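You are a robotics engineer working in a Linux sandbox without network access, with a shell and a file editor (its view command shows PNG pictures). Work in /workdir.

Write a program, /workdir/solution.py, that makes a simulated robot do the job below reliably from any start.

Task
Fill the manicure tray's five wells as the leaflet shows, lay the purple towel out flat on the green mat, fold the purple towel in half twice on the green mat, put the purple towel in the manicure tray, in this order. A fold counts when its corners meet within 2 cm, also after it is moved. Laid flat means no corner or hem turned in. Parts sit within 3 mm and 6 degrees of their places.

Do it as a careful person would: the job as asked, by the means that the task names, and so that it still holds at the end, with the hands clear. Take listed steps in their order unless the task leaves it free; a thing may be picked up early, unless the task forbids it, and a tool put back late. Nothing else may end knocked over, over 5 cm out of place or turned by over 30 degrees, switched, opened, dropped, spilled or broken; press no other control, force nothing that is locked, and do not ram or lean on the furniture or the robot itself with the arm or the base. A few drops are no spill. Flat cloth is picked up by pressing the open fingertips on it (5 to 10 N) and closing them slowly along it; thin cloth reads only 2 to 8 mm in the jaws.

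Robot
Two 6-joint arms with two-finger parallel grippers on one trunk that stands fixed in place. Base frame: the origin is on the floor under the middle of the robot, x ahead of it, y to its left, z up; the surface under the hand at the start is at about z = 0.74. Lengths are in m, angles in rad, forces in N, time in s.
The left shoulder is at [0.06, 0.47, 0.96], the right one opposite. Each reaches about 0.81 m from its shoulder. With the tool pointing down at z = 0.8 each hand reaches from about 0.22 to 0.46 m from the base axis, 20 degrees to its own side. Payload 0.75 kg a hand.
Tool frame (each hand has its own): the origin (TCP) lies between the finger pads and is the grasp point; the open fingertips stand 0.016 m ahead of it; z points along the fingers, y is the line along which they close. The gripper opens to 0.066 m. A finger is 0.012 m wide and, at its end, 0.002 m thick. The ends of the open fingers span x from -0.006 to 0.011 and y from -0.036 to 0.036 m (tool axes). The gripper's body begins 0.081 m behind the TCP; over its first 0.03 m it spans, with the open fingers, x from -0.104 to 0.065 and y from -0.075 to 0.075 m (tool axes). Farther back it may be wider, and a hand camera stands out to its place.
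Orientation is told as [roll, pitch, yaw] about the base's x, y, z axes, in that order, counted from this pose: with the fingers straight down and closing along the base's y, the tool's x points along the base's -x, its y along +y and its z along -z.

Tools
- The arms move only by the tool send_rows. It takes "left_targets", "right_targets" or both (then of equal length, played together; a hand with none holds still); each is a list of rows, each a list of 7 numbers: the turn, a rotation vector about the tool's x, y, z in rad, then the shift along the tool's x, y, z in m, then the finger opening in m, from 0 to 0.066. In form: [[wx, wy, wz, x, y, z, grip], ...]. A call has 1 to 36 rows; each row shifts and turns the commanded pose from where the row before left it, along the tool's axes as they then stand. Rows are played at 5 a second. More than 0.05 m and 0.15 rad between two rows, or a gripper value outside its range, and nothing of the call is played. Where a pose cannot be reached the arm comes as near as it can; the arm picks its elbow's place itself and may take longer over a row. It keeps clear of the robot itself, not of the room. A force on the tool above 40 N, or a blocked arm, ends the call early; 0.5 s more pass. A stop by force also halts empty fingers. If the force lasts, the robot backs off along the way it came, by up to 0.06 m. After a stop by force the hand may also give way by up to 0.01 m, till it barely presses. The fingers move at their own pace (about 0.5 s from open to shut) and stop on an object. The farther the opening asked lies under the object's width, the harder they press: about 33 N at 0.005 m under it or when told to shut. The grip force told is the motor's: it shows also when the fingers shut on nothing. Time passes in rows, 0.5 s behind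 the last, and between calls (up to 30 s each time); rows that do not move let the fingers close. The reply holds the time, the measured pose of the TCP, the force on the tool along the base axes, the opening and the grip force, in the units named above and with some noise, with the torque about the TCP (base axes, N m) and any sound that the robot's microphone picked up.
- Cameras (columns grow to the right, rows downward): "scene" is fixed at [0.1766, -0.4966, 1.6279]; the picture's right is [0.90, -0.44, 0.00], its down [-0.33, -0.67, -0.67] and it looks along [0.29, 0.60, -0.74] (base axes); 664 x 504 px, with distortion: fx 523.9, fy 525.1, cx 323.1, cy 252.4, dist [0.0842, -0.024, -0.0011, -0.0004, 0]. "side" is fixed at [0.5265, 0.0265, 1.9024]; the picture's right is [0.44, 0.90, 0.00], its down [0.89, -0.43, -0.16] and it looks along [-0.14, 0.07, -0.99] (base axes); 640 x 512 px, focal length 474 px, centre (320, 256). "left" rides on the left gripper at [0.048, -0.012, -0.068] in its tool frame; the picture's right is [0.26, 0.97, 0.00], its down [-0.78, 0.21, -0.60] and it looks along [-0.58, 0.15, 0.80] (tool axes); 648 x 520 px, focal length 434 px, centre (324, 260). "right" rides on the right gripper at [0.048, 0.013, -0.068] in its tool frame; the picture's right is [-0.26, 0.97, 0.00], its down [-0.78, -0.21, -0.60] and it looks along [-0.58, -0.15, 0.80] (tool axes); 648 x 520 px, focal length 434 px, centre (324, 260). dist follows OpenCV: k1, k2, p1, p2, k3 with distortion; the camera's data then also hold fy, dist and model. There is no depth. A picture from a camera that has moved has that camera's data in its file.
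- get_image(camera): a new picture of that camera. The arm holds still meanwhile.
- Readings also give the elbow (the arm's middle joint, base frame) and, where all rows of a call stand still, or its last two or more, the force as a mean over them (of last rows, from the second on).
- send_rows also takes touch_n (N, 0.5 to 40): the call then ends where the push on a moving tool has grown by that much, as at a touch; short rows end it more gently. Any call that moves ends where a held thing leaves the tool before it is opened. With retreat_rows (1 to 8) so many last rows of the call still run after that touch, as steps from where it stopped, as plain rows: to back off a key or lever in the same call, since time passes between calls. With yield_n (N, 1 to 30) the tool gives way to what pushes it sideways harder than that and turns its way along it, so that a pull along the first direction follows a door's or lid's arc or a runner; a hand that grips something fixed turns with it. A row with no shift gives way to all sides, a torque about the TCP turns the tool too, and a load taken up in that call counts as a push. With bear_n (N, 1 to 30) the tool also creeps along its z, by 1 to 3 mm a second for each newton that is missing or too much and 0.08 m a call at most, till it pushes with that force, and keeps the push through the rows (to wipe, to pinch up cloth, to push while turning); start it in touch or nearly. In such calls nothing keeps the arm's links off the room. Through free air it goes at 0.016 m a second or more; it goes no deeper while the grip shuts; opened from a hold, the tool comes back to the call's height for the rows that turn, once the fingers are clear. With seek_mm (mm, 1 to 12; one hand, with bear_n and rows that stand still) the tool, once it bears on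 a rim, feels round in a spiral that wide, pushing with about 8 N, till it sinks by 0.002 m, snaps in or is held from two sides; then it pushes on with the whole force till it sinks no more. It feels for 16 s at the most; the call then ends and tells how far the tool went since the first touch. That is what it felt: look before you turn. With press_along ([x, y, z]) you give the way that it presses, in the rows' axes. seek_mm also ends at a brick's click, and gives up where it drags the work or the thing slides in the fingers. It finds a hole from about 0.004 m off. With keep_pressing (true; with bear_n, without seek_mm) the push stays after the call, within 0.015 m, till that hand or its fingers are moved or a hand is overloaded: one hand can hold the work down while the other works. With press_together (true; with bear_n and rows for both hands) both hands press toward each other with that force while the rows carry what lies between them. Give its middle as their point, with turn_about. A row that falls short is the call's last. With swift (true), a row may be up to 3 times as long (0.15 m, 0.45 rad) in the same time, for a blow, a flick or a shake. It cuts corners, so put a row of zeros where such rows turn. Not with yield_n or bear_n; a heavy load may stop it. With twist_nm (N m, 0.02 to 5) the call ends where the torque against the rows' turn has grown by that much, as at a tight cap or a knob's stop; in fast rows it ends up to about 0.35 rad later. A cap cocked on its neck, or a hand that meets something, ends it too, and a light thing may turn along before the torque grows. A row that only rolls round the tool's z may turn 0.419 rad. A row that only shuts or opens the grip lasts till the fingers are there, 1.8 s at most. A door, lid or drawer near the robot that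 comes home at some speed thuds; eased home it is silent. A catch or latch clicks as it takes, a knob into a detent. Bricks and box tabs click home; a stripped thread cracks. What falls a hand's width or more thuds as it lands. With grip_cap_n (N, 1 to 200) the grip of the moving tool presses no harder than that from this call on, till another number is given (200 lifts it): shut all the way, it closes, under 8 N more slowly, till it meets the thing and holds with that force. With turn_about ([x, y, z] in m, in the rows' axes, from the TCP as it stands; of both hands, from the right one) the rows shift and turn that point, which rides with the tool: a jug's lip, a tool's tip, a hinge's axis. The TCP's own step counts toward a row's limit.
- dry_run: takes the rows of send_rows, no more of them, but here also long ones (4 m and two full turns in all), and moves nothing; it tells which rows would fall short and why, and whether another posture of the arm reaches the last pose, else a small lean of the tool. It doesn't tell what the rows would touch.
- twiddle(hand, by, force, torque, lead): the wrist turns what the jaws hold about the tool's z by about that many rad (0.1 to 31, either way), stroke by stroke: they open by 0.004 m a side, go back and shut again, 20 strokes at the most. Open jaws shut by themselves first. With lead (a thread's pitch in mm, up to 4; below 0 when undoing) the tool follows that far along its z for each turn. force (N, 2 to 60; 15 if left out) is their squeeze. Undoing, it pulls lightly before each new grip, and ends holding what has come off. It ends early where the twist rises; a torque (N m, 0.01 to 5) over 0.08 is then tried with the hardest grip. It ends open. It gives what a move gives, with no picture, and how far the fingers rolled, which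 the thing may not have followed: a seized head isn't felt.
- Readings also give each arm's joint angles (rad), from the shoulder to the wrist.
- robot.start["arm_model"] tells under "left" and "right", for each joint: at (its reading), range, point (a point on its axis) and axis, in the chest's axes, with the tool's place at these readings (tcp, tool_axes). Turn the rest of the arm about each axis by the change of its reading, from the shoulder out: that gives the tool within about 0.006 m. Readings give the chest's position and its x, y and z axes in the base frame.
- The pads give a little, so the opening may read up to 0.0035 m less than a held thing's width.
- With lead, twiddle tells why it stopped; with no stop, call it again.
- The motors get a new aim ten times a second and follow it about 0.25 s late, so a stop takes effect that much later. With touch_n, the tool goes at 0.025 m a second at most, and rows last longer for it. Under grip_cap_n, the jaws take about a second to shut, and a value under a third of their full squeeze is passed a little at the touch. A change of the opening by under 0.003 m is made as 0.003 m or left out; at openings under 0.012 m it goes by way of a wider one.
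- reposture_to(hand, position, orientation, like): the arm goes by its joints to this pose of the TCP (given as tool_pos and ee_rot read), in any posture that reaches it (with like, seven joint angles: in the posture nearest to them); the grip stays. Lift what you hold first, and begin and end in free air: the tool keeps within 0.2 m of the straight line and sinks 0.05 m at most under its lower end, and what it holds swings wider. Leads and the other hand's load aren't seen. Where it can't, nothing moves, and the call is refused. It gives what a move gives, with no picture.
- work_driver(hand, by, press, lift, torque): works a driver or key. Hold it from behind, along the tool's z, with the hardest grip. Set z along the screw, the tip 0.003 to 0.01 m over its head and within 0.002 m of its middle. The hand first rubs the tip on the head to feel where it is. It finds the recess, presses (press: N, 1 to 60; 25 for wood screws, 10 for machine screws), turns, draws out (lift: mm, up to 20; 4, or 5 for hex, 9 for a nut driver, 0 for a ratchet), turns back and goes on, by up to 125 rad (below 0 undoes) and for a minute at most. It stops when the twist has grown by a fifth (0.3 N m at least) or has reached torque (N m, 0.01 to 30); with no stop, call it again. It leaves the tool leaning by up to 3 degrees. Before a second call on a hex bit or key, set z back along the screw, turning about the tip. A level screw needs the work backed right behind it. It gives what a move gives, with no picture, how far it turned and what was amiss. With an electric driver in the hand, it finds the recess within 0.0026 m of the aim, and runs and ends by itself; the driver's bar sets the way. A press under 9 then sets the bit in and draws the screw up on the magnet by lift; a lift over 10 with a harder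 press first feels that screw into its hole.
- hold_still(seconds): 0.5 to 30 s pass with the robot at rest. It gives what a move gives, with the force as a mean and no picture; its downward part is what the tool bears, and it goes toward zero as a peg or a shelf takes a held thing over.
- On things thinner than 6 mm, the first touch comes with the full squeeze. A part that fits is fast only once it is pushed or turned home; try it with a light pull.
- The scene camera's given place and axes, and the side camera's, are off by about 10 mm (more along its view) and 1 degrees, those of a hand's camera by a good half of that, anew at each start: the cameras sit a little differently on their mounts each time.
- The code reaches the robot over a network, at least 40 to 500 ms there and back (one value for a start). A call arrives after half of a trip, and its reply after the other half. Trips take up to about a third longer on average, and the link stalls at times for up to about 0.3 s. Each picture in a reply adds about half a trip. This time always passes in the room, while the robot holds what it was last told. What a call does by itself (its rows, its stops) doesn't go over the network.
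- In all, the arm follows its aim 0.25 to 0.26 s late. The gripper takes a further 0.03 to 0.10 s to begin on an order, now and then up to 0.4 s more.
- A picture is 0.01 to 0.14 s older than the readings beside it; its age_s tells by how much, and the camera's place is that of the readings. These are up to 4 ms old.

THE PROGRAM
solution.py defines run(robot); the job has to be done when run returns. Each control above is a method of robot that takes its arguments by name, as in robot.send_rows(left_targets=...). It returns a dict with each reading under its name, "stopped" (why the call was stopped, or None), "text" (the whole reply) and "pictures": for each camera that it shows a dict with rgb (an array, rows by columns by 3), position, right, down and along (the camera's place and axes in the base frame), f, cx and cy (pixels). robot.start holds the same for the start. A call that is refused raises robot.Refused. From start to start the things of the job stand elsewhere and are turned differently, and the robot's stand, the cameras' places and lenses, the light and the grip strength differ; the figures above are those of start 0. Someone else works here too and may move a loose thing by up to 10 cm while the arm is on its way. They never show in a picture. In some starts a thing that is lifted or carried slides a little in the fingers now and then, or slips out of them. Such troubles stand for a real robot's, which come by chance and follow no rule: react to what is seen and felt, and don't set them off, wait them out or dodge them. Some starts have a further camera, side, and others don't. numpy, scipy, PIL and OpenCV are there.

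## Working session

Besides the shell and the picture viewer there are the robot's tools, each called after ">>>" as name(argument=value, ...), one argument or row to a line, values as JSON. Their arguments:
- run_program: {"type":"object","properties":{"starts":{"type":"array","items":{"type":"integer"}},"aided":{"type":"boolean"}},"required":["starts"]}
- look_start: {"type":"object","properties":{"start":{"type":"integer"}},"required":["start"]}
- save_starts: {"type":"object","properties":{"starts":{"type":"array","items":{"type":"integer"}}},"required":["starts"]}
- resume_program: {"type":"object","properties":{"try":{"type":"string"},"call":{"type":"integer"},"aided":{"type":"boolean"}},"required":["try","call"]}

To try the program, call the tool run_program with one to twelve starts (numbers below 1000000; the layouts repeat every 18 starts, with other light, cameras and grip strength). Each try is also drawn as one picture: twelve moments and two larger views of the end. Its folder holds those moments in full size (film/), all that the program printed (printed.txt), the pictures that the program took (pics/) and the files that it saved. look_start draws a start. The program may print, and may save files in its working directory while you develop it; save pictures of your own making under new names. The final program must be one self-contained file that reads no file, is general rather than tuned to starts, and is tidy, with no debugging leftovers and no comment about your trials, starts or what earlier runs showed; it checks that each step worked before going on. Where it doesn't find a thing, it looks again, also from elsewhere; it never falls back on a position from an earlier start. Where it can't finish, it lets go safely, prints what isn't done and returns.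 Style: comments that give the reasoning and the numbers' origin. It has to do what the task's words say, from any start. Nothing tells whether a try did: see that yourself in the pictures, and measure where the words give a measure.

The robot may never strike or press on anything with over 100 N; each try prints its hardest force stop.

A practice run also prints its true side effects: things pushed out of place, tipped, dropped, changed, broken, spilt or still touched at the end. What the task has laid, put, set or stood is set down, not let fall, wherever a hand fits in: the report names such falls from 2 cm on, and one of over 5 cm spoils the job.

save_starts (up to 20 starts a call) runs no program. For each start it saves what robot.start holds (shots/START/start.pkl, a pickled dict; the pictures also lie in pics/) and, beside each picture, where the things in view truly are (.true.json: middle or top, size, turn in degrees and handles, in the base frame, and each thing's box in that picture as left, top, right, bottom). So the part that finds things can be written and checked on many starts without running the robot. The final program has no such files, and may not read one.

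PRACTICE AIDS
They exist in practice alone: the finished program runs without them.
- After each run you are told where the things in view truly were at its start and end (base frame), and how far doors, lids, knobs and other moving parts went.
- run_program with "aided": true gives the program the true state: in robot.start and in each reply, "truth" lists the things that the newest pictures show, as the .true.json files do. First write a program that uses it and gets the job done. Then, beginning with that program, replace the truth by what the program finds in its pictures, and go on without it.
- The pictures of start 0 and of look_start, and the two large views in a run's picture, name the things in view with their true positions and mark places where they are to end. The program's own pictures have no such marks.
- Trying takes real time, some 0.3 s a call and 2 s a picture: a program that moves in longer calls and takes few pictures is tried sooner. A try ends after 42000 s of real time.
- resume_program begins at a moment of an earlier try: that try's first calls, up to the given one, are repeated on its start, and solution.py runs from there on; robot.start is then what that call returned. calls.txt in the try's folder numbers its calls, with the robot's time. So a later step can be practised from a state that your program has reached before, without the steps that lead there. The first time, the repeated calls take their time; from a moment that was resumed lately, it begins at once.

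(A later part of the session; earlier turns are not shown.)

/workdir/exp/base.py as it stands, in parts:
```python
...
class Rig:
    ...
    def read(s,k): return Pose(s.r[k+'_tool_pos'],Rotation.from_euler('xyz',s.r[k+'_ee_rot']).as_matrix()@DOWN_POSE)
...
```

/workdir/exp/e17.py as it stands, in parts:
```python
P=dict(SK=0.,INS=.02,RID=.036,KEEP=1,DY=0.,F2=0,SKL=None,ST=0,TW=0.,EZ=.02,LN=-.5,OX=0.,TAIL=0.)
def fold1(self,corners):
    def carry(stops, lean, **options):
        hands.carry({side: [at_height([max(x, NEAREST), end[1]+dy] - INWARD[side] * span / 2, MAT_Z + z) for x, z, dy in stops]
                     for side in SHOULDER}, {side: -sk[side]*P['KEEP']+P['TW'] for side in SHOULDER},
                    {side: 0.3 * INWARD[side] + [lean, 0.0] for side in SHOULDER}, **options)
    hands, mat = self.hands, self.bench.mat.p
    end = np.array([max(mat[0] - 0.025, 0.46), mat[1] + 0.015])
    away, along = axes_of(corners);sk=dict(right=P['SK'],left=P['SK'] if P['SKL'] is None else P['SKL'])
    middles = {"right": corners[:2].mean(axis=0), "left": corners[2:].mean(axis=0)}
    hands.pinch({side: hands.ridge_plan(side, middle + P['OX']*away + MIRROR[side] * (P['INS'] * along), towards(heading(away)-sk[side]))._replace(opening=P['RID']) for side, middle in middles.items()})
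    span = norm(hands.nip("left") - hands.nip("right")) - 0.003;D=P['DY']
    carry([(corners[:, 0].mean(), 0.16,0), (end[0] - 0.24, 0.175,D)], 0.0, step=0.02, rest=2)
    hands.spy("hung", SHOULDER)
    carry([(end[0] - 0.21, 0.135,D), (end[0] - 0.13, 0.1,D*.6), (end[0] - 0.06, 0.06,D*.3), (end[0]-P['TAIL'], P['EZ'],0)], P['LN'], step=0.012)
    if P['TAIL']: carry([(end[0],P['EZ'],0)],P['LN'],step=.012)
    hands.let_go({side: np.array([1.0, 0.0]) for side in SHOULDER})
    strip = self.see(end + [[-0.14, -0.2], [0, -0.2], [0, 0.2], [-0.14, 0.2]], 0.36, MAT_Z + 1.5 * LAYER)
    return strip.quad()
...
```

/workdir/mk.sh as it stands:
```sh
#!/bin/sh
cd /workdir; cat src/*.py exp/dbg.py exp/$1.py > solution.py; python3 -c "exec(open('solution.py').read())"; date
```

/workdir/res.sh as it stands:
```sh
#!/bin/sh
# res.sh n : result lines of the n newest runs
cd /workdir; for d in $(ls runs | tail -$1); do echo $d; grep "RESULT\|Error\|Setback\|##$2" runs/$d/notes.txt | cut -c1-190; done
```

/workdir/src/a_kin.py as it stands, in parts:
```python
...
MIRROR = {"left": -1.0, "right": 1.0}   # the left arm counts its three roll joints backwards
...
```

>>> resume_program(
  try="065_start7",
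  call=396,
  aided=true,
)

```text
start 7: the program ran to its end; ended at 726 s after 25 calls; force stops 0; side effects: none; picture: runs/071_start7/film.png
truly, at the start (base frame, m): manicure tray middle [0.541, 0.471, 0.751], turned -14.0 degrees; red polish bottle middle [0.299, 0.57, 0.775], turned -10.0 degrees; remover bottle middle [0.32, 0.38, 0.789], turned 49.0 degrees; cuticle cream jar middle [0.29, 0.475, 0.76], turned -85.0 degrees; pink polish bottle middle [0.323, -0.321, 0.775], turned 51.0 degrees; nail buffer block middle [0.353, -0.196, 0.785], turned 99.0 degrees; purple towel middle [0.542, -0.259, 0.763], its own corners [[0.503, -0.16, 0.746], [0.503, -0.293, 0.742], [0.581, -0.371, 0.743], [0.605, -0.119, 0.746]], 27% lying open; green mat top [0.461, 0.07, 0.743], turned 90.0 degrees; manicure tray top [0.51, 0.479, 0.746], turned 76.0 degrees; manicure tray leaflet middle [0.775, 0.07, 0.873], turned -93.0 degrees
truly, at the end (base frame, m): manicure tray middle [0.539, 0.47, 0.751], turned -14.0 degrees; red polish bottle middle [0.625, 0.391, 0.783], turned -104.0 degrees; remover bottle middle [0.664, 0.542, 0.797], turned -106.0 degrees; cuticle cream jar middle [0.639, 0.442, 0.768], turned 159.0 degrees; pink polish bottle middle [0.613, 0.345, 0.783], turned -105.0 degrees; nail buffer block middle [0.652, 0.493, 0.793], turned 166.0 degrees; purple towel middle [0.401, 0.085, 0.75], its own corners [[0.346, -0.113, 0.746], [0.339, 0.281, 0.746], [0.331, 0.284, 0.75], [0.339, -0.114, 0.75]], 50% lying open; green mat top [0.461, 0.07, 0.743], turned 90.0 degrees; manicure tray top [0.508, 0.478, 0.746], turned 76.0 degrees
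[25 726s v8] end real 106 cpu 2 MB 226
```

```bash
cd /workdir; ./res.sh 3 '\|hung'
```

```text
069_start7
[0 0s v0] RESULT VAR SK=.35
[2 0s v2] RESULT hand +1
[15 705s v4]    hung l w3.6 nip[230 261 176] miss[0 0 1] r w4.2 nip[233 -88 175] miss[-3 -2  3] 232,-110,47 252,281,43 241,278,41 222,-115,49 open 0.11 top 191
[25 723s v8] RESULT fold1 A 11,3 B 12,3 | 11,4,6 0,1,6 0,396,7 12,399,7 | 146,3 144,394 2,397 turn 1
070_start7
[0 0s v0] RESULT VAR SK=.2,INS=.028
[2 0s v2] RESULT hand +1
[14 700s v4]    hung l w3.8 nip[231 254 177] miss[-1 -1  1] r w3.6 nip[231 -80 175] miss[-2 -2  3] 242,-111,49 245,279,45 235,280,43 224,-114,50 open 0.1 top 192
[24 718s v8] RESULT fold1 A 11,2 B 10,0 | 11,2,6 0,0,7 -1,396,10 9,396,7 | 146,4 146,396 0,397 turn 1
071_start7
[0 0s v0] RESULT VAR SK=0,DY=.06
[2 0s v2] RESULT hand +1
[15 705s v4]    hung l w3.6 nip[232 321 177] miss[-1  0  1] r w3.8 nip[232 -28 173] miss[-2 -2  5] 237,-51,44 243,340,46 235,343,45 226,-48,46 open 0.12 top 189
[25 726s v8] RESULT fold1 A 7,1 B 8,-3 | 7,0,6 0,-1,10 2,397,10 10,394,6 | 142,2 138,391 4,398 turn 2
```

```bash
cd /workdir && python3 - <<'EOF'
s=open('exp/e17.py').read()
s=s.replace("ST=0,TW=0.)","ST=0,TW=0.,EZ=.02,LN=-.5,OX=0.,TAIL=0.)")
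s=s.replace("(end[0], 0.02,0)], -0.5, step=0.012)","(end[0]-P['TAIL'], P['EZ'],0)], P['LN'], step=0.012)\n    if P['TAIL']: carry([(end[0],P['EZ'],0)],P['LN'],step=.012)")
s=s.replace("middle + MIRROR[side] * (P['INS'] * along)","middle + P['OX']*away + MIRROR[side] * (P['INS'] * along)")
open('exp/e17.py','w').write(s)
EOF
cat > queue.txt <<'EOF'
SK=.45,F2=1
SK=.45,F2=1,EZ=.012,LN=-.75,TAIL=.015
SK=.45,F2=1,OX=-.005
EOF
./mk.sh e17
```

```text
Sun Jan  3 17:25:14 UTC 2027
```

>>> resume_program(
  try="065_start7",
  call=396,
  aided=true,
)

```text
start 7: the program ran to its end; ended at 782 s after 58 calls; force stops 0; side effects: none; picture: runs/072_start7/film.png
truly, at the start (base frame, m): manicure tray middle [0.541, 0.471, 0.751], turned -14.0 degrees; red polish bottle middle [0.299, 0.57, 0.775], turned -10.0 degrees; remover bottle middle [0.32, 0.38, 0.789], turned 49.0 degrees; cuticle cream jar middle [0.29, 0.475, 0.76], turned -85.0 degrees; pink polish bottle middle [0.323, -0.321, 0.775], turned 51.0 degrees; nail buffer block middle [0.353, -0.196, 0.785], turned 99.0 degrees; purple towel middle [0.542, -0.259, 0.763], its own corners [[0.503, -0.16, 0.746], [0.503, -0.293, 0.742], [0.581, -0.371, 0.743], [0.605, -0.119, 0.746]], 27% lying open; green mat top [0.461, 0.07, 0.743], turned 90.0 degrees; manicure tray top [0.51, 0.479, 0.746], turned 76.0 degrees; manicure tray leaflet middle [0.775, 0.07, 0.873], turned -93.0 degrees
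truly, at the end (base frame, m): manicure tray middle [0.539, 0.47, 0.751], turned -14.0 degrees; red polish bottle middle [0.625, 0.391, 0.783], turned -104.0 degrees; remover bottle middle [0.664, 0.542, 0.797], turned -106.0 degrees; cuticle cream jar middle [0.639, 0.442, 0.768], turned 159.0 degrees; pink polish bottle middle [0.613, 0.345, 0.783], turned -105.0 degrees; nail buffer block middle [0.652, 0.493, 0.793], turned 166.0 degrees; purple towel middle [0.404, -0.013, 0.755], its own corners [[0.345, -0.108, 0.746], [0.346, -0.101, 0.765], [0.336, -0.115, 0.763], [0.335, -0.114, 0.746]], 27% lying open; green mat top [0.461, 0.07, 0.743], turned 90.0 degrees; manicure tray top [0.508, 0.478, 0.746], turned 76.0 degrees; manicure tray leaflet middle [0.775, 0.07, 0.873], turned -93.0 degrees
[58 782s v12] end real 262 cpu 4 MB 225
```

>>> resume_program(
  try="065_start7",
  call=396,
  aided=true,
)

```text
start 7: the program ran to its end; ended at 788 s after 59 calls; force stops 0; side effects: none; picture: runs/073_start7/film.png
truly, at the start (base frame, m): manicure tray middle [0.541, 0.471, 0.751], turned -14.0 degrees; red polish bottle middle [0.299, 0.57, 0.775], turned -10.0 degrees; remover bottle middle [0.32, 0.38, 0.789], turned 49.0 degrees; cuticle cream jar middle [0.29, 0.475, 0.76], turned -85.0 degrees; pink polish bottle middle [0.323, -0.321, 0.775], turned 51.0 degrees; nail buffer block middle [0.353, -0.196, 0.785], turned 99.0 degrees; purple towel middle [0.542, -0.259, 0.763], its own corners [[0.503, -0.16, 0.746], [0.503, -0.293, 0.742], [0.581, -0.371, 0.743], [0.605, -0.119, 0.746]], 27% lying open; green mat top [0.461, 0.07, 0.743], turned 90.0 degrees; manicure tray top [0.51, 0.479, 0.746], turned 76.0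 degrees; manicure tray leaflet middle [0.775, 0.07, 0.873], turned -93.0 degrees
truly, at the end (base frame, m): manicure tray middle [0.539, 0.47, 0.751], turned -14.0 degrees; red polish bottle middle [0.625, 0.391, 0.783], turned -104.0 degrees; remover bottle middle [0.664, 0.542, 0.797], turned -106.0 degrees; cuticle cream jar middle [0.639, 0.442, 0.768], turned 159.0 degrees; pink polish bottle middle [0.613, 0.345, 0.783], turned -105.0 degrees; nail buffer block middle [0.652, 0.493, 0.793], turned 166.0 degrees; purple towel middle [0.394, -0.012, 0.756], its own corners [[0.331, -0.099, 0.746], [0.339, -0.104, 0.765], [0.327, -0.117, 0.758], [0.322, -0.109, 0.746]], 27% lying open; green mat top [0.461, 0.07, 0.743], turned 90.0 degrees; manicure tray top [0.508, 0.478, 0.746], turned 76.0 degrees; manicure tray leaflet middle [0.775, 0.07, 0.873], turned -93.0 degrees
ile "solution.py", line 2658, in g
    r=f(self,*a,**k)
  File "solution.py", line 1966, in oblong
    raise Setback("it does not lie neatly folded")
<run_path>.Setback: it does not lie neatly folded

[59 788s v12] end real 267 cpu 4 MB 225
```

>>> resume_program(
  try="065_start7",
  call=396,
  aided=true,
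)

```text
start 7: the program ran to its end; ended at 785 s after 58 calls; force stops 0; side effects: none; picture: runs/074_start7/film.png
truly, at the start (base frame, m): manicure tray middle [0.541, 0.471, 0.751], turned -14.0 degrees; red polish bottle middle [0.299, 0.57, 0.775], turned -10.0 degrees; remover bottle middle [0.32, 0.38, 0.789], turned 49.0 degrees; cuticle cream jar middle [0.29, 0.475, 0.76], turned -85.0 degrees; pink polish bottle middle [0.323, -0.321, 0.775], turned 51.0 degrees; nail buffer block middle [0.353, -0.196, 0.785], turned 99.0 degrees; purple towel middle [0.542, -0.259, 0.763], its own corners [[0.503, -0.16, 0.746], [0.503, -0.293, 0.742], [0.581, -0.371, 0.743], [0.605, -0.119, 0.746]], 27% lying open; green mat top [0.461, 0.07, 0.743], turned 90.0 degrees; manicure tray top [0.51, 0.479, 0.746], turned 76.0 degrees; manicure tray leaflet middle [0.775, 0.07, 0.873], turned -93.0 degrees
truly, at the end (base frame, m): manicure tray middle [0.539, 0.47, 0.751], turned -14.0 degrees; red polish bottle middle [0.625, 0.391, 0.783], turned -104.0 degrees; remover bottle middle [0.664, 0.542, 0.797], turned -106.0 degrees; cuticle cream jar middle [0.639, 0.442, 0.768], turned 159.0 degrees; pink polish bottle middle [0.613, 0.345, 0.783], turned -105.0 degrees; nail buffer block middle [0.652, 0.493, 0.793], turned 166.0 degrees; purple towel middle [0.394, -0.004, 0.756], its own corners [[0.334, -0.102, 0.746], [0.335, -0.084, 0.765], [0.326, -0.103, 0.764], [0.321, -0.108, 0.746]], 27% lying open; green mat top [0.461, 0.07, 0.743], turned 90.0 degrees; manicure tray top [0.508, 0.478, 0.746], turned 76.0 degrees; manicure tray leaflet middle [0.775, 0.07, 0.873], turned -93.0 degrees
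[58 784s v12] end real 235 cpu 3 MB 225
```

```bash
cd /workdir; ./res.sh 3 '\|hung'
```

```text
072_start7
[0 0s v0] RESULT VAR SK=.45,F2=1
[2 0s v2] RESULT hand +1
[15 706s v4]    hung l w3.6 nip[231 262 176] miss[-1 -1  2] r w3.4 nip[232 -87 176] miss[-2 -3  2] 236,-109,47 250,283,43 240,278,41 219,-117,50 open 0.1 top 191
[25 724s v8] RESULT fold1 A 10,6 B 11,4 | 11,6,6 0,0,6 -1,396,7 10,400,8 | 146,5 143,394 3,398 turn 0
[58 782s v12] RESULT fold2 A 10,5 B 11,13 B-A 1,3 SPREAD 17 | 12,6,6 2,0,6 3,-1,23 13,13,25 | 149,-2 152,193 -2,203 turn 3
073_start7
[0 0s v0] RESULT VAR SK=.45,F2=1,EZ=.012,LN=-.75,TAIL=.015
[2 0s v2] RESULT hand +1
[15 707s v4]    hung l w2.4 nip[231 263 177] miss[-1 -2  1] r w2.6 nip[232 -88 176] miss[-2 -3  2] 219,-104,49 220,289,52 203,279,46 217,-114,55 open 0.18 top 189
[26 728s v8] RESULT fold1 A 8,11 B 17,7 | 9,12,6 1,1,6 -2,397,6 15,404,9 | 144,8 143,398 0,402 turn -1
    raise Setback("it does not lie neatly folded")
<run_path>.Setback: it does not lie neatly folded
074_start7
[0 0s v0] RESULT VAR SK=.45,F2=1,OX=-.005
[2 0s v2] RESULT hand +1
[15 705s v4]    hung l w2.8 nip[232 262 176] miss[-2 -1  2] r w3.0 nip[231 -88 176] miss[-1 -2  2] 257,-103,46 244,285,37 232,283,39 250,-106,48 open 0.1 top 189
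[25 723s v8] RESULT fold1 A 13,6 B 10,2 | 9,12,6 -4,6,6 -3,403,9 7,405,8 | 142,12 141,402 0,405 turn -0
[58 784s v12] RESULT fold2 A 13,6 B 10,19 B-A 3,11 SPREAD 28 | 12,4,6 -2,-2,6 4,3,24 13,22,25 | 144,-4 148,196 -5,201 turn 2
```

```bash
cd /workdir; for r in runs/065_* runs/066_*; do grep -h 'RESULT \(fold2\|even\|stow\)\|\] corners' $r/notes.txt | sed 's/\[[0-9]* [0-9]*s v[0-9]*\]//; s/RESULT//; s/ A .*SPREAD//; s/| [^|]*turn.*//' | tr '\n' ' ' | sed 's/ \(fold2\|even\|stow\)/\n\1/g' ; done | tr -s ' '; echo; grep -h 'oblong\|footprint' runs/073_start7/notes.txt | tail -2
```

```text
 
fold2 19 | 8,14,6 -2,12,12 5,0,19 11,18,25 corners 6,0,16 11,16,28 -3,12,11 
stow 90 | 87,19,9 -3,18,12 1,3,16 10,14,23 corners 0,2,18 10,14,25 8,18,14 1,3,12 
fold2 15 | 1,7,6 -2,6,11 4,1,16 6,16,24 corners 6,17,25 4,0,16 -2,5,8 
stow 16 | 6,17,9 1,12,13 15,3,19 6,17,30 corners 1,10,14 14,1,22 6,16,32 
fold2 15 | 9,8,6 3,6,12 -1,2,24 2,17,26 corners 2,19,26 -2,5,16 3,20,20 
fold2 18 | 7,7,6 1,8,11 -1,1,24 5,18,29 corners -1,1,20 5,20,29 6,20,20 -1,5,14 
fold2 16 | 7,7,6 -2,6,15 3,-1,20 4,15,28 corners 4,15,25 3,-1,16 -3,6,11 
stow 15 | 9,13,13 1,7,21 5,2,26 0,16,34 corners 0,6,19 5,0,25 0,14,34 
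fold2 18 | 0,6,6 -1,6,12 0,-1,21 8,15,28 corners 0,-1,19 8,15,29 -1,-2,25 0,6,4 11,14,22 
even 12 | 1,10,6 -3,10,11 5,1,15 7,13,30 corners -5,9,11 4,-1,14 6,13,31 7,14,25 
stow 16 | 3,16,9 0,8,13 4,0,14 3,10,29 corners 3,-2,16 3,8,32 
fold2 33 | -16,27,6 -19,30,11 0,3,18 6,25,31 corners 1,2,16 -19,30,13 6,25,28 -16,27,4 -1,1,23 
fold2 22 | 1,19,9 -3,21,15 3,0,16 9,17,32 corners 3,0,14 10,17,28 -4,21,13 2,-1,20 12,19,17 
even 35 | 2,27,7 -4,21,14 8,-7,9 3,4,24 corners 7,-8,13 -4,21,11 2,3,28 
fold2 24 | 2,12,6 -2,11,13 2,4,20 12,25,38 corners 2,4,17 -2,12,10 17,26,19 12,25,35 1,3,23 2,13,4 
even 21 | 2,24,6 -3,15,9 5,3,7 10,12,32 corners 4,2,8 9,12,31 
stow 24 | -2,24,9 0,14,11 7,1,12 6,12,32 corners 7,0,13 -2,12,14 5,12,30 16,18,13 
fold2 24 | 7,0,6 -2,5,7 5,1,26 14,23,28 corners -2,4,7 4,-2,26 13,23,29 7,-1,4 
fold2 17 | 8,11,6 -1,9,11 1,3,16 8,18,27 corners 1,3,14 9,18,25 
stow 14 | 1,16,9 -2,8,13 0,1,16 3,12,33 corners 0,0,18 3,12,30 
fold2 18 | 4,7,6 -2,7,11 -3,1,25 2,18,30 corners -3,0,22 3,16,28 -1,8,7 
stow 21 | 16,5,9 3,9,10 -1,-2,24 -4,12,28 corners -2,-2,22 -4,13,25 
fold2 19 | 7,4,7 -2,6,12 -3,0,17 3,18,30 corners -2,0,16 3,17,26 
fold2 34 | 4,7,6 0,12,17 4,0,23 20,30,33 corners 3,0,20 18,30,32 -1,12,14 5,8,4 
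fold2 33 | 9,7,6 4,4,11 -1,-2,21 19,25,31 corners 0,-1,17 18,24,28 21,25,19 
fold2 16 | 5,12,6 1,10,15 5,4,29 7,20,29 corners 1,11,11 7,19,26 5,3,25 
fold2 33 | 8,10,6 3,10,12 4,-1,20 5,32,30 corners 3,0,17 6,33,31 
fold2 28 | 1,2,6 0,5,11 10,3,22 14,27,29 corners -1,4,13 3,2,5 17,26,20 14,27,26 10,3,25 
fold2 34 | 4,0,6 -1,6,10 23,-2,26 30,23,28 corners -1,6,10 5,1,4 30,23,29 32,22,19 24,-4,22 
fold2 37 | 3,-3,6 -2,0,11 10,6,27 19,31,38 corners -2,0,8 4,-2,5 24,39,10 9,7,22 
fold2 27 | 8,-3,6 5,0,11 1,0,24 -4,21,29 corners 9,-2,4 0,-1,23 -5,21,25 
fold2 42 | 2,-3,6 -1,2,10 8,11,20 14,37,30 corners -1,2,10 4,-2,4 9,12,20 15,37,26 14,38,32 
fold2 15 | 5,7,6 1,5,12 -2,1,18 2,15,23 corners -2,1,16 2,15,25 
fold2 33 | 4,-2,11 -1,1,17 -1,2,23 6,31,32 corners -2,1,22 5,-2,5 6,31,28 -1,-1,16 
fold2 15 | 3,5,6 0,5,19 3,1,27 8,15,29 corners 3,5,4 -1,5,14 9,15,20 5,2,28 
stow 13 | -1,10,12 -1,2,21 6,-1,29 9,10,33 corners -2,1,19 9,10,31 
fold2 18 | 12,3,6 -3,4,8 0,2,27 9,18,28 corners -3,5,8 11,19,20 2,3,13 
fold2 18 | 5,11,6 10,4,11 3,4,25 15,18,28 corners 2,3,22 6,11,4 14,20,28 17,20,17 
fold2 22 | 15,4,7 0,2,7 -2,1,15 13,17,27 corners -1,2,10 13,15,31 
    return self.see(round_about(middle, 0.12), 0.28, MAT_Z + 2 * LAYER).oblong(TOWEL / 2, 0.012)
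  File "solution.py", line 1966, in oblong
```

```bash
cd /workdir && cat src/g_filling.py
```

```text
# ======================================================================================
# Step 1: filling the wells
# ======================================================================================

# The grasps that are weighed: from which side of the part the hand comes, and how far it leans
# from the part's axis. The strong leans reach far wells and stand a fallen part up again; those
# beyond 1 rad only serve to move one as it lies.
BEARINGS = np.arange(24) * np.pi / 12
LEANS = np.array([0.0, 0.2, 0.4, 0.55, 0.7, 0.82, -0.2, -0.4, -0.55, -0.7, -0.82, -0.97, -1.25, -1.57, 1.57, 1.9, 2.2])
PAD = np.array([FINGER_MIDDLE, 0.0, 0.008])   # the point of the tool that goes on the part's axis
APPROACH = 0.065                              # the last stretch to a grasp runs along the fingers
SET_DOWN = 0.004                              # a command this much too deep presses with 2 to 3 N
PART_GRIP = 22                                # N; firm, and yet kind to thin plastic and foam
# Where to aim, try after try, in mm outward from the arm and to its left. A part that misses its
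# well is pushed outward by the yielding arm, so the first try is a little on the near side.
AIMS = np.array([(-0.5, 0), (-2, 0), (1, 0), (-0.7, 1.5), (-0.7, -1.5), (-3.3, 0), (-0.5, 0)]) / 1000
SURE = 0.5                                    # credit above which a fit is believed; empty ground gets under 0.4


def grasp_on(part, bearing, lean):
    """A tool pose in the part's frame."""
    R = tool_axes(bearing, lean, bearing)
    return Pose(UP * (part.grip_z - PAD[2]) - R @ PAD, R)


def fit_held(views, part, tool, holds, looseness):
    """Fit a part in the jaws. It is taken to sit as in the first of the holds, unless another pose fits clearly better."""
    def fit(held, swung, slide, swing):
        x, y, z = tool.R.T
        pivot = tool.R @ (held.p - PAD)
        guess = (tool @ held).nudged(np.r_[swung * y, np.cross(swung * y, pivot)])
        # It slides and swings in the plane of the jaws, and little otherwise.
        modes = [np.r_[0, 0, 0, shift] for shift in (slide * x, 0.001 * y, slide * z)]
        modes += [swing * np.r_[axis, np.cross(axis, pivot)] for axis in (0.4 * x, y, 0.4 * z)]
        if not part.square:   # a turn about its own axis does not show
            modes = [mode - np.r_[guess.R[:, 2] * (mode[:3] @ guess.R[:, 2]), 0, 0, 0] for mode in modes]
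        return fit_part(views, part, [guess], modes)

    pose, credit = fit(holds[0], 0.0, 0.0015 * looseness, 0.02 * looseness)
    others = [fit(holds[0], 0.0, 0.004, 0.08)]
    if max(credit, others[0][1]) < 0.75:   # a true fit mostly gets more
        others += [fit(held, swung, 0.003, 0.1) for held in holds for swung in (0, -0.2, 0.2, -0.4, 0.4)]
    merits = [other_credit - credit - 0.04 - 6 * norm(other.p - pose.p) for other, other_credit in others]
    return others[np.argmax(merits)] if max(merits) > 0 else (pose, credit)


class Filling:
    """Brings the five parts into their wells, by way of the mat where one grasp will not do."""

    def __init__(self, bench):
        self.bench, self.rig = bench, bench.rig
        self.label_known = set()

    def well(self, part):
        return self.bench.tray @ part.well

    def run(self):
        self.find_parts(self.bench.survey(), PARTS)
        waiting = list(PARTS)
        while waiting:
            part = self.next_of(waiting)
            self.seat(part)
            waiting.remove(part)

    def next_of(self, waiting):
        """The next part in the leaflet's order, unless it would bar the hand's way to another one's well."""
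        places, ease = self.bench.places, {}
        for part in waiting:
            self.bench.places = {**places, part: self.well(part)}
            ease[part] = min([max(self.ratings(side, other, self.well(other)).max() for side in SHOULDER)
                              for other in waiting if other is not part], default=np.inf)
            self.bench.places = places
            if ease[part] > 0.5:
                break
        return max(ease, key=ease.get)

    def seat(self, part):
        """Move a part, in as many goes as it takes, until it is seen in its well."""
        for _ in range(16):
            try:
                if self.bench.loads:   # still in the hand after a setback: set it down for a new grip
                    self.put(next(iter(self.bench.loads)), part, direct=False)
                if self.seated(part, self.locate(part)):
                    return
                self.put(self.pick(part), part)
            except Setback as setback:
                print(f"{part.name}: {setback}")
                self.recover()
        raise Failure(f"the {part.name} could not be put in its well")

    def seated(self, part, pose):
        # A part that is down in its well is held within 1 mm by it; one on the brim stands 14 mm
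        # higher or leans. The bounds lie in between, with room for the error of the fit.
        off = self.well(part).inv() @ pose
        askew = part in self.label_known and abs(heading(off.R[:, 0])) > 0.08   # 6 degrees less the error of reading
        return norm(off.p[:2]) < 0.004 and off.p[2] < 0.006 and off.R[2, 2] > np.cos(0.1) and not askew

    def recover(self):
        for side in SHOULDER:
            if side in self.bench.loads and not self.holds(side):
                part, held = self.bench.loads.pop(side)
                self.bench.places[part] = Pose(self.bench.ground((self.rig.tool(side) @ held).p), np.eye(3))
                self.label_known.discard(part)
            if side in self.bench.loads:
                self.bench.loads[side] = (self.bench.loads[side][0], self.possible_holds(side)[0])
            rise = 0.025 if side in self.bench.loads else max(0.0, TRAVEL_Z - self.rig.aim[side].p[2])
            self.rig.move(side, self.rig.aim[side].shifted(UP * rise), 0.02)
            self.rig.refresh_command(side)
            if side not in self.bench.loads:
                self.rig.set_jaws({side: [OPEN]})

    def put_down(self):
        """Set whatever is still in a hand down on the mat, just as it hangs."""
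        for side, (part, held) in list(self.bench.loads.items()):
            aim, spot = self.rig.aim[side], self.bench.mat.outer([-0.12, -0.18 * MIRROR[side], MAT_Z - TABLE_Z])
            tool = Pose(spot, turn_z(heading(outward(side, spot)) - heading(outward(side, aim.p))) @ aim.R)
            tool = tool.shifted(UP * (MAT_Z - (tool @ held).outer(part.skin)[:, 2].min()))
            self.bench.travel({side: tool.shifted(UP * 0.04)})
            self.rig.move(side, tool, 0.004)
            self.release(side, tool @ held)

    def holds(self, side):
        return self.rig.width(side) > 0.006

    def possible_holds(self, side):
        """The held part's poses in the tool's frame, slid down ever farther, that agree with the jaws' opening."""
        part, held = self.bench.loads[side]
        tips = np.arange(min(held.inner(PAD)[2], part.height) + PAD[2] - TIP, part.height, 0.006)
        misfit = np.abs(part.width_at(tips) - self.rig.width(side))
        return [held.ahead(tips[0] - tip) for tip in tips[misfit < misfit.min() + 0.005]]

    # ---- finding ----

    def find_parts(self, views, parts):
        self.bench.find_heap(views)
        spots = self.bench.ground(Grid(*WORK_AREA, 0.005).xy.reshape(-1, 2))
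        local = self.bench.mat.inner(spots)
        spots = spots[(local[:, 0] > TABLE_FRONT - 0.02) & (local[:, 1] < WALL_Y) & (local[:, 1] > OTHER_KIT[1][1])]
        for part in parts:
            well = self.well(part)
            pose, credit = fit_part(best_views(views, well.outer(part.middle), 4), part, [well], loose_modes(0.001))
            if credit < 0.7:
                pose, credit = max((pose, credit), search_part(views, part, spots), key=lambda fit: fit[1])
            self.bench.places.pop(part, None)
            self.label_known.discard(part)
            if credit > 0.35:
                self.bench.places[part] = pose

    def nearer_arm(self, point):
        return min(SHOULDER, key=lambda side: norm(point - SHOULDER[side]))

    def close_view(self, point, offsets, distance=0.2):
        """A picture of a point from near by, turned from the arm's own direction by one of the offsets."""
        side = self.nearer_arm(point)
        for farther in (0.0, 0.04, 0.09, 0.16):
            for offset in offsets:
                tool = self.bench.viewpoint(side, point, heading(outward(side, point)) + offset, distance + farther,
                                            lean=0.35 * np.cos(offset))
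                if tool:
                    self.make_way(side, tool)
                    self.bench.travel({side: tool}, self.bench.low_height(side, tool), rest=1)
                    return [self.rig.look(side)]
        return []

    def make_way(self, side, tool):
        other = OTHER[side]
        if self.bench.apart(side, tool) < 0.15 or MIRROR[other] * self.rig.aim[other].p[1] > -0.2:
            self.bench.travel({other: self.bench.hub(other)})

    def locate(self, part):
        """The part's pose from close up. If it is not where it was, the whole bench is searched."""
        for search in range(3):
            if search or part not in self.bench.places:
                self.find_parts(self.bench.sweep(), PARTS if search < 2 else [part])
            guess = self.bench.places.get(part)
            if guess is None:
                continue
            middle = guess.outer(UP * part.height / 2)
            views = self.close_view(middle, (0.8, 0.4, 0.0)) + self.close_view(middle, (-0.8, -0.4, 1.4))
            if not self.bench.register(views) and not search:
                continue
            pose, credit = fit_resting(views, part, guess, 0.003)
            cocked = [pose.nudged(np.r_[0.3 * axis, 0, 0.004 * left_of(axis), 0.006]) for axis in circle(6)]
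            tilted, tilted_credit = fit_part(views, part, [pose] + cocked * int(credit < 0.75), loose_modes(0.003, 0.1, 0.15))
            if tilted_credit > credit + 0.15 and tilted.R[2, 2] < np.cos(0.08):
                pose, credit = tilted, tilted_credit
            if credit > SURE:
                if part.label and upright(pose):
                    pose = self.turn_to_label(views, part, pose)
                self.bench.places[part] = pose
                return pose
        raise Setback("it is nowhere to be seen")

    def turn_to_label(self, views, part, pose):
        """The pose with its x axis on the label; looks from more sides until an edge of that shows."""
        middle = pose.outer(UP * part.height / 2)
        angle, doubt = read_label(views, part, pose)
        for offsets in ((2.3, 2.0, 1.7), (-2.3, -2.0, -1.7)):
            if doubt < 0.06:
                break
            views = views + self.close_view(middle, offsets)
            angle, doubt = read_label(views, part, pose)
        if doubt < 0.06 or part not in self.label_known:
            pose = Pose(pose.p, pose.R @ turn_z(angle))
        if doubt < 0.06:
            self.label_known.add(part)
        return pose

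    # ---- planning ----

    def rate(self, side, part, pose, grasp):
        """How good a grasp is with the part at a pose; minus infinity if it cannot be had."""
        tool = pose @ grasp
        before = tool.ahead(-APPROACH)
        if abs(tool.R[2, 1]) > 0.2 or tool.R[2, 2] > -0.5:   # jaws must close level, and come from above
            return -np.inf
        if not all(reachable(side, stop, 0.02) for stop in (tool, before, tool.shifted(UP * 0.08))):
            return -np.inf
        if not self.bench.allows(side, tool):
            return -np.inf
        stops = (tool, tool.ahead(-0.02), tool.shifted(UP * 0.025), before)
        body = self.bench.gap(np.vstack([arm_points(side, stop) for stop in stops[::3]]), [part])
        jaws = self.bench.gap(np.vstack([stop.outer(jaw_points(part.grip_width + 0.01)) for stop in stops]),
                              [part, "tray"], ground=False)
        squeeze = max(0.004 - body, 0.001 - jaws, 0.0)   # the shapes are drawn a few millimetres too large
        if squeeze > 0.005:
            return -np.inf
        q = joints_for(side, tool)
        lean = np.arccos(-tool.R[2, 2].clip(-1, 1))
        return (min(body / 0.02, 1) + 1.5 * min(jaws / 0.012, 1) - 0.6 * lean ** 2 - 0.03 * q[5] ** 2 - 0.1 * q[3] ** 2
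                + 0.3 * reachable(side, tool, 0.045) - 3 * max(0.4 - q[4], 0.0) - 400 * squeeze)

    def ratings(self, side, part, pose):
        """`rate` for all bearings (rows) and leans (columns)."""
        table = np.full((len(BEARINGS), len(LEANS)), -np.inf)
        if norm(pose.p - SHOULDER[side]) < 0.8:
            for i in range(0, len(BEARINGS), len(BEARINGS) // 4 if part.square else 1):
                table[i] = [self.rate(side, part, pose, grasp_on(part, BEARINGS[i], lean)) for lean in LEANS]
        return table

    def stages(self, part):
        """Free spots on the mat, where both arms reach, for setting a part down in between."""
        mat = self.bench.mat
        spots = [at_height(xy, MAT_Z) for xy in Grid((0.34, -0.04), (0.52, 0.21), 0.04).xy.reshape(-1, 2)]
        spots = [spot for spot in spots if np.all(np.abs(mat.inner(spot))[:2] < LANDMARKS["mat"][:2] / 2 - 0.035)]
        spots.sort(key=lambda spot: norm(spot[:2] - [0.38, 0.1])
                   - 4 * min(0.07, self.bench.gap(spot + 0.03 * at_height(circle(8), 1), [part], ground=False)))
        return [Pose(spot, np.eye(3)) for spot in spots[:1] + spots[2:8:5]]

    def plan(self, part, now, direct=True):
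        """Given each arm's ratings of the grasps as things are: (side, index of the grasp, where to put it)."""
        def best_move(tables, pose, there, spins):
            """The best (worth, side, index, goal) with the part turned at `pose` by one of the spins."""
            moves = [(-np.inf,)]
            for side in tables:
                for spin in spins:
                    total = tables[side] + np.roll(there[side], -spin, axis=0)
                    moves.append((total.max(), side, np.unravel_index(total.argmax(), total.shape),
                                  Pose(pose.p, pose.R @ turn_z(BEARINGS[spin]))))
            return max(moves, key=lambda move: move[0])

        count = len(BEARINGS)
        well = self.well(part)
        at_well = {side: self.ratings(side, part, well) for side in SHOULDER}
        easiest = max(table.max() for table in at_well.values())
        if easiest == -np.inf:
            raise Failure(f"no hand gets to the well of the {part.name}")
        alike = range(0, count, count if part.label else count // 4 if part.square else 1)
        best = best_move(now, well, at_well, alike if direct else ())
        for stage in self.stages(part):
            if best[0] > max(table.max() for table in now.values()) + easiest - 1.0:
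                break
            at_stage = {side: self.ratings(side, part, stage) for side in SHOULDER}
            for spin in range(count):
                first = best_move(now, stage, at_stage, [spin])
                onward = best_move({side: np.roll(at_stage[side], -spin, axis=0) for side in SHOULDER},
                                   well, at_well, alike)[0]
                # A stage adds two ratings of 2.8 at best, and the handling counts against it. One
                # from which the well is not to be had yet is still better than none.
                best = max(best, (first[0] + max(onward, -10) - 6.3, *first[1:]), key=lambda move: move[0])
        if best[0] < -50:   # it lies so that it cannot be stood up, and has to be laid another way round first
            for stage in self.stages(part)[:2]:
                at_stage = {side: self.ratings(side, part, stage) for side in SHOULDER}
                for posture in lying_postures(part)[::2]:
                    there = {side: self.ratings(side, part, stage @ posture) for side in SHOULDER}
                    first = best_move(now, stage @ posture, there, range(count))
                    onward = best_move(there, stage, at_stage, range(count))[0]
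                    best = max(best, (first[0] + onward, *first[1:]), key=lambda move: move[0])
        if best[0] == -np.inf:
            raise Setback("no way to take hold of it was found")
        return best[1:]

    def opening_at(self, part, tool):
        """The widest opening that leaves the fingers clear of the neighbours."""
        for opening in np.linspace(OPEN, part.grip_width + 0.008, 7):
            jaws = np.vstack([tool.ahead(-back).outer(jaw_points(opening)) for back in (0, 0.015, 0.03)])
            if self.bench.gap(jaws, [part, "tray"], ground=False) > min(0.008, (opening - part.grip_width) / 2):
                break
        return opening

    # ---- handling ----

    def pick(self, part):
        bench, rig = self.bench, self.rig
        pose = bench.places[part]
        side, (i, j), _ = self.plan(part, {side: self.ratings(side, part, pose) for side in SHOULDER})
        tool = pose @ grasp_on(part, BEARINGS[i], LEANS[j])
        start = tool.ahead(-APPROACH - max(0.0, part.height - part.grip_z - 0.01)).shifted(UP * 0.015)
        self.make_way(side, tool)
        bench.travel({side: start}, bench.low_height(side, start))
        # Someone may have moved the part meanwhile, so look before and after going down round it.
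        rig.creep({side: start.blend(tool, 0.3)}, [1.0])
        self.expect(side, part, pose)
        rig.set_jaws({side: [self.opening_at(part, tool)]})
        rig.creep({side: tool}, [0.45, 0.8, 1.0])
        self.expect(side, part, pose)
        rig.set_jaws({side: [0.0]}, grip_cap_n=PART_GRIP)
        # The jaws centre the part between them and square it up.
        held = rig.tool(side).inv() @ bench.places.pop(part)
        bench.loads[side] = (part, held.shifted([0, -held.outer(UP * part.grip_z)[1], 0]))
        if not self.holds(side):
            raise Setback("the jaws closed on nothing")
        rig.trim[side][5] = max(rig.trim[side][5], 0.0) + 0.008   # friction now works the other way
        rig.move(side, tool.shifted(UP * 0.03), 0.015)
        return side

    def expect(self, side, part, pose):
        seen, support = fit_outline([self.rig.look(side)], part, pose, loose_modes(0.002, 0.03))
        if support < 0.45 or norm(seen.p - pose.p) > 0.006:
            raise Setback("it is no longer where it was")

    def watch_post(self, side, tool, point):
        """Where the other hand sees a held part from, as nearly across the holding hand's view as it can."""
        other = OTHER[side]
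        bearing = heading(outward(other, point))
        for distance in np.arange(0.24, 0.8, 0.04):
            post = self.bench.viewpoint(other, point, bearing, distance, lean=0.4, other=tool)
            if post:
                return post
        return self.bench.hub(other, bearing)

    def measure_hold(self, side, looseness=1.0):
        """See with both hand cameras how the part sits in the jaws. Returns its pose."""
        if not self.holds(side):
            raise Setback("it slipped out of the fingers")
        part, holds = self.bench.loads[side][0], self.possible_holds(side)
        views = [self.rig.look(camera) for camera in SHOULDER]
        if not self.bench.register(views) and norm(self.rig.aim[side].p - self.bench.tray.p) < 0.25:
            self.rig.move(side, self.rig.aim[side].shifted(UP * 0.03))
            self.find_parts(self.bench.sweep(), [other for other in PARTS if other is not part])
            raise Setback("the tray is no longer where it was")
        tool = self.rig.tool(side)
        pose, credit = fit_held(views, part, tool, holds, looseness)
        if credit > 0.4:
            self.bench.loads[side] = (part, tool.inv() @ pose)
        return tool @ self.bench.loads[side][1]

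    def put(self, side, part, direct=True):
        """Carry the held part to its well, or to a stage on the way, and set it down there."""
        bench = self.bench
        held = bench.loads[side][1]
        likeness = np.array([[np.trace(grasp_on(part, bearing, lean).R @ held.R) for lean in LEANS]
                             for bearing in BEARINGS])
        goal = self.plan(part, {side: 1000 * (likeness - likeness.max())}, direct)[2]
        in_tray = bench.tray.inv() @ goal
        in_well = norm(in_tray.p - part.well.p) < 1e-3
        start = self.holding_at(side, goal, 0.09)
        self.make_way(side, start)
        bench.travel({side: start}, bench.low_height(side, start), step=0.025)
        bench.travel({OTHER[side]: self.watch_post(side, self.holding_at(side, goal, 0.035), goal.p + UP * 0.05)})
        if in_well:
            pose = self.insert(side, in_tray)
        else:
            self.rig.creep({side: self.holding_at(side, goal, 0.03)}, [0.6, 1.0])
            self.measure_hold(side)
            self.rig.creep({side: self.holding_at(side, goal, 0.012)}, [1.0])
            self.rig.move(side, self.holding_at(side, goal, -SET_DOWN), 0.004, rest=1)
            pose = self.rig.tool(side) @ bench.loads[side][1]
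        self.release(side, Pose(at_height(pose.p, goal.p[2]), turn_z(heading(pose.R[:, 0])) if upright(goal) else pose.R))

    def holding_at(self, side, goal, height):
        """The tool pose that has the held part this high above a goal."""
        return goal.shifted(UP * height) @ self.bench.loads[side][1].inv()

    def insert(self, side, in_tray):
        """Lower the held part into its well; where it hangs on the brim, rise and aim a little aside."""
        rig = self.rig

        def above(height):
            goal = self.bench.tray @ in_tray
            aside = turn_z(heading(outward(side, goal.p))) @ at_height(aim, 0.0)
            tool = self.holding_at(side, goal.shifted(aside), 0.0)
            if not attainable(side, rig.cal.reading_for(side, tool)) or self.bench.gap(arm_points(side, tool)) < -0.004:
                raise Setback("it has shifted in the fingers")
            return tool.shifted(UP * height)

        for aim in AIMS:
            rig.move(side, above(0.085), 0.015)
            # Stages are long and the last trim is gentle, since a joint that turns back lags anew.
            rig.creep({side: above(0.05)}, [0.55, 1.0])
            self.measure_hold(side)
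            rig.move(side, above(0.032), 0.015)
            rig.retrim(side, 0.6)
            self.measure_hold(side, 0.4)
            rig.move(side, above(0.006), 0.004, rest=1)
            if rig.miss(side)[5] < -0.003:   # a few small circles and twists work it off the chamfer
                ring = [above(0.005).nudged(0.003 * np.array([0, 0, 20 * x * y, x, y, 0])) for x, y in circle(12)]
                rig.follow({side: ring + [above(0.005)]}, 0.002, rest=1)
            rig.move(side, above(-SET_DOWN), 0.004, rest=1)
            if rig.miss(side)[5] > -SET_DOWN - 0.007:
                pose = self.measure_hold(side)
                if norm(self.bench.tray.inner(pose.p) - in_tray.p) < 0.008 and upright(pose):
                    return pose
        raise Setback("it did not go down into its well")

    def release(self, side, pose):
        part, _ = self.bench.loads.pop(side)
        self.bench.places[part] = pose
        tool = self.rig.aim[side]
        self.rig.set_jaws({side: [part.grip_width + 0.004, self.opening_at(part, tool)]})
        self.rig.trim[side][5] += 0.008
        self.rig.move(side, tool.ahead(-APPROACH - max(0.0, part.height - part.grip_z - 0.01)), 0.012)
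        self.rig.move(side, self.rig.aim[side].shifted(UP * 0.03), grips={side: OPEN})
```

```bash
cd /workdir && sed -n '/^def read_label/,$p' src/e_parts.py; sed -n '1,95p' src/e_parts.py; grep 'locate pink' runs/066_start37/notes.txt | cut -c1-140 | head -12
```

```text
def read_label(views, part, pose):
    """By how much a standing bottle's label is turned from its frame's x, and how sure that is (rad)."""
    low, high, half = part.label
    ring = circle(240)
    angles = heading(ring.T)
    votes = np.zeros(len(ring))
    # Three rows on the label, and one each just below and above it, where the paint runs all round.
    heights = np.r_[low + np.array([0.1, 0.5, 0.9]) * (high - low), high + 0.002, low - 0.003]
    if np.all(np.abs(views[0].tray.inner(pose.p)) < LANDMARKS["tray"] * [0.5, 0.5, 0.7]):
        heights = heights[:-1]   # a well hides the lowest row
    for view in best_views(views, pose.outer(part.middle), 6):
        own, support = fit_outline([view], part, pose, loose_modes(0.001))
        pixels = view.project(own.outer([at_height(ring * part.radius, z) for z in heights]))
        facing = ring @ unit(own.inner(view.pose.p) - UP * high)[:2]
        # At a grazing angle the gloss makes the paint look as pale as the label.
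        clear = (facing > 0.33) & view.shows(pixels).all(axis=0) & (support > 0.45)
        clear &= sample(view.paint(part.paint).view(np.uint8), pixels[3:]).min(axis=0) > 0.5
        sat = sample(view.sat, pixels)
        paleness = 1 - sat[:3].mean(axis=0) / (0.6 * sat[3:].mean(axis=0) + 1e-3)
        votes += clear * np.clip(2 * paleness, -1, 1) * (facing * 0.001 / view.pixel_size(pose.p)) ** 2
    scores = (np.abs(wrap(angles[:, None] - angles)) < half) @ votes
    plausible = scores > scores.max() - 0.5
    middle = heading(ring[plausible].mean(axis=0))
    return middle, np.abs(wrap(angles[plausible] - middle)).max()


# ======================================================================================
# The five parts, and finding them in pictures
# ======================================================================================

TRAY_TOP = LANDMARKS["tray"][2]
COMPARTMENT = ((-0.130, -0.12), (0.068, 0.12))   # for the towel, in the tray's frame
TRAY_FLOOR = 0.006                               # of that compartment
WELL_X, WELL_FLOOR = 0.1027, 0.008               # the row of wells


def circle(count):
    return towards((np.arange(count) + 0.5) * 2 * np.pi / count).T


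class Part:
    """A part as a stack of convex pieces. Its frame stands in its foot, x pointing at the label."""

    def __init__(self, name, paint, well_y, profiles, grip_z, painted=-1, square=False, label=None):
        """All lengths in mm. `profiles` holds (height, radius) rows for each piece, top piece first;
        `painted` tells which piece has the paint; `label` is (from z, to z, half its angle)."""
        self.name, self.paint, self.square = name, paint, square
        self.profiles = [np.array(profile) / 1000 for profile in profiles]
        ring = 0.88 * np.sign(circle(16)) + 0.12 * circle(16) if square else circle(32)   # rounded corners
        self.solids = [np.vstack([at_height(ring * r, z) for z, r in profile]) for profile in self.profiles]
        self.skin = np.vstack([at_height(ring[::len(ring) // 8] * r, z) for profile in self.profiles
                               for a, b in zip(profile, profile[1:]) for z, r in np.linspace(a, b, 3)])
        self.height, self.radius = np.vstack(self.profiles).max(axis=0)
        self.grip_z = grip_z / 1000
        self.grip_width = self.width_at(self.grip_z - TIP)   # the fingertips meet the widest place
        self.label = label and (label[0] / 1000, label[1] / 1000, label[2])
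        # The leaflet shows the labels facing the towel's compartment.
        self.well = Pose([WELL_X, well_y / 1000, WELL_FLOOR], turn_z(np.pi))
        heights, radii = self.profiles[painted].T
        radius, (low, high) = radii.max(), heights[radii == radii.max()]
        self.middle = UP * (low + high) / 2
        self.within = at_height(circle(12)[np.arange(12) * 5 % 12] * 0.6 * radius,
                                self.middle[2] + np.linspace(-0.42, 0.42, 12) * (high - low))
        # From straight above, the paint shows only in a ring round the cap.
        self.swatches = np.vstack([self.within, at_height(circle(6) * 0.88 * radius, high)])

    def width_at(self, z):
        return 2 * np.interp(z, *np.vstack(self.profiles[::-1]).T)

    def distance(self, points):
        radial = np.abs(points[:, :2]).max(axis=1) if self.square else norm(points[:, :2])
        flat = np.c_[radial, points[:, 2]]
        return np.min([box_distance(flat, (-1, profile[0, 0]), profile.max(axis=0)[::-1])
                       for profile in self.profiles], axis=0)


# In the order of the leaflet's steps, each with the well that the leaflet gives it.
# The shapes are measured in close-up pictures.
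REMOVER = ([(82, 10.5), (98, 10.5), (99, 9.7)], [(0, 17), (1, 17.8), (72, 17.8), (82, 10.5)])
JAR = ([(39.9, 17.9), (40, 17.9)], [(0, 22.1), (24, 22.6), (38, 22.6), (39.9, 20.8)])
POLISH = ([(37, 7.9), (69, 6.4), (70, 5.7)], [(0, 13.5), (1, 14.4), (29, 14.4), (37, 8)])
PARTS = (Part("remover bottle", "blue", 99.8, REMOVER, 66, label=(28, 60, 1.31)),
         Part("nail buffer", "orange", 49.3, ([(0, 12.2), (89.8, 12.2)],), 74, square=True),
         Part("cream jar", "mint", -3.2, JAR, 38, painted=0),
         Part("red polish", "red", -56.2, POLISH, 59, label=(14.5, 26, 0.80)),
         Part("pink polish", "pink", -103.2, POLISH, 59, label=(14.5, 26, 0.80)))


def turn_wells_forward(views, place):
    """Of the four ways round that the nearly square tray may lie, the one whose wells show.

    An empty well is darker than the wood round it, and a filled one is not wood at all.
    """
    inside, outside = (np.vstack([part.well.p[:2] + circle(12) * (part.radius + beyond) for part in PARTS])
                       for beyond in (-0.003, 0.006))
    shifts = Grid((-0.02, -0.02), (0.021, 0.021), 0.003).xy.reshape(-1, 1, 2)
    best = (-np.inf, None)
    for yaw in place[2] + np.arange(4) * np.pi / 2:
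        score = 0
        for view in views:
            wood = np.where(view.paint("wood") & ~view.hidden, np.log(view.value + 0.02), np.nan)
            pixels = [view.project(at_height(spots @ turn_z(yaw)[:2, :2].T + place[:2] + shifts, TABLE_Z + TRAY_TOP))
                      for spots in (outside, inside)]
            step = np.nan_to_num(sample(wood, pixels[0]) - sample(wood, pixels[1])) * view.shows(pixels[0])
            score = score + np.clip(step, -0.3, 0.3).sum(axis=1)
        if score.max() > best[0]:
            best = (score.max(), np.r_[place[:2] + shifts[score.argmax(), 0], wrap(yaw)])
    return best[1]


def rim(view, part, pose):
    """Points (in the part's frame) round its pieces' outlines in a view, with their outward normals."""
    points, normals, in_front = [], [], []
    for corners in part.solids:
        pixels = view.project(pose.outer(corners))
        ring = cv2.convexHull(pixels.astype(np.float32), returnPoints=False)[:, 0]
        ring = np.r_[ring, ring[0]]
        sides = np.diff(pixels[ring], axis=0)
        run = np.r_[0, np.cumsum(norm(sides))]
[206 319s v82] locate pink polish [ 445.9 -171.3  739.4] [0.98] err [ 0.1 -0.1 -0.6] yaw -2 tilt 0/0
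[232 366s v88] locate pink polish [381.2  83.3 742.8] [0.99] err [ 0.7  1.6 -0.2] yaw -2 tilt 0/0
[268 428s v100] locate pink polish [482.2 415.3 747.6] [0.98] err [-0.1 -0.5 -0.4] yaw -28 tilt 0/0
[304 488s v112] locate pink polish [479.5 416.4 747.5] [1.0] err [ 0.4 -0.4 -0.5] yaw -54 tilt 0/0
[341 552s v124] locate pink polish [476.8 416.8 747.5] [0.99] err [-0.3  0.  -0.5] yaw -2 tilt 0/0
[377 614s v136] locate pink polish [472.6 418.4 747.6] [0.98] err [-0.4 -0.4 -0.4] yaw -25 tilt 0/0
[413 673s v148] locate pink polish [471.5 418.6 747.6] [0.98] err [-0.5 -0.3 -0.4] yaw -51 tilt 0/0
[449 735s v160] locate pink polish [468.4 418.9 747.7] [0.99] err [-0.6 -0.  -0.3] yaw -2 tilt 0/0
[485 800s v172] locate pink polish [465.  419.8 747.6] [0.98] err [ 0.1 -0.1 -0.4] yaw -26 tilt 0/0
[521 862s v184] locate pink polish [462.  420.1 747.6] [0.98] err [ 0.1  0.2 -0.4] yaw -53 tilt 0/0
[558 929s v196] locate pink polish [459.4 420.5 747.6] [0.99] err [-0.5 -0.4 -0.4] yaw -78 tilt 0/0
[590 978s v206] locate pink polish [456.4 421.4 747.7] [0.99] err [-0.5  0.5 -0.3] yaw 1 tilt 0/0
```

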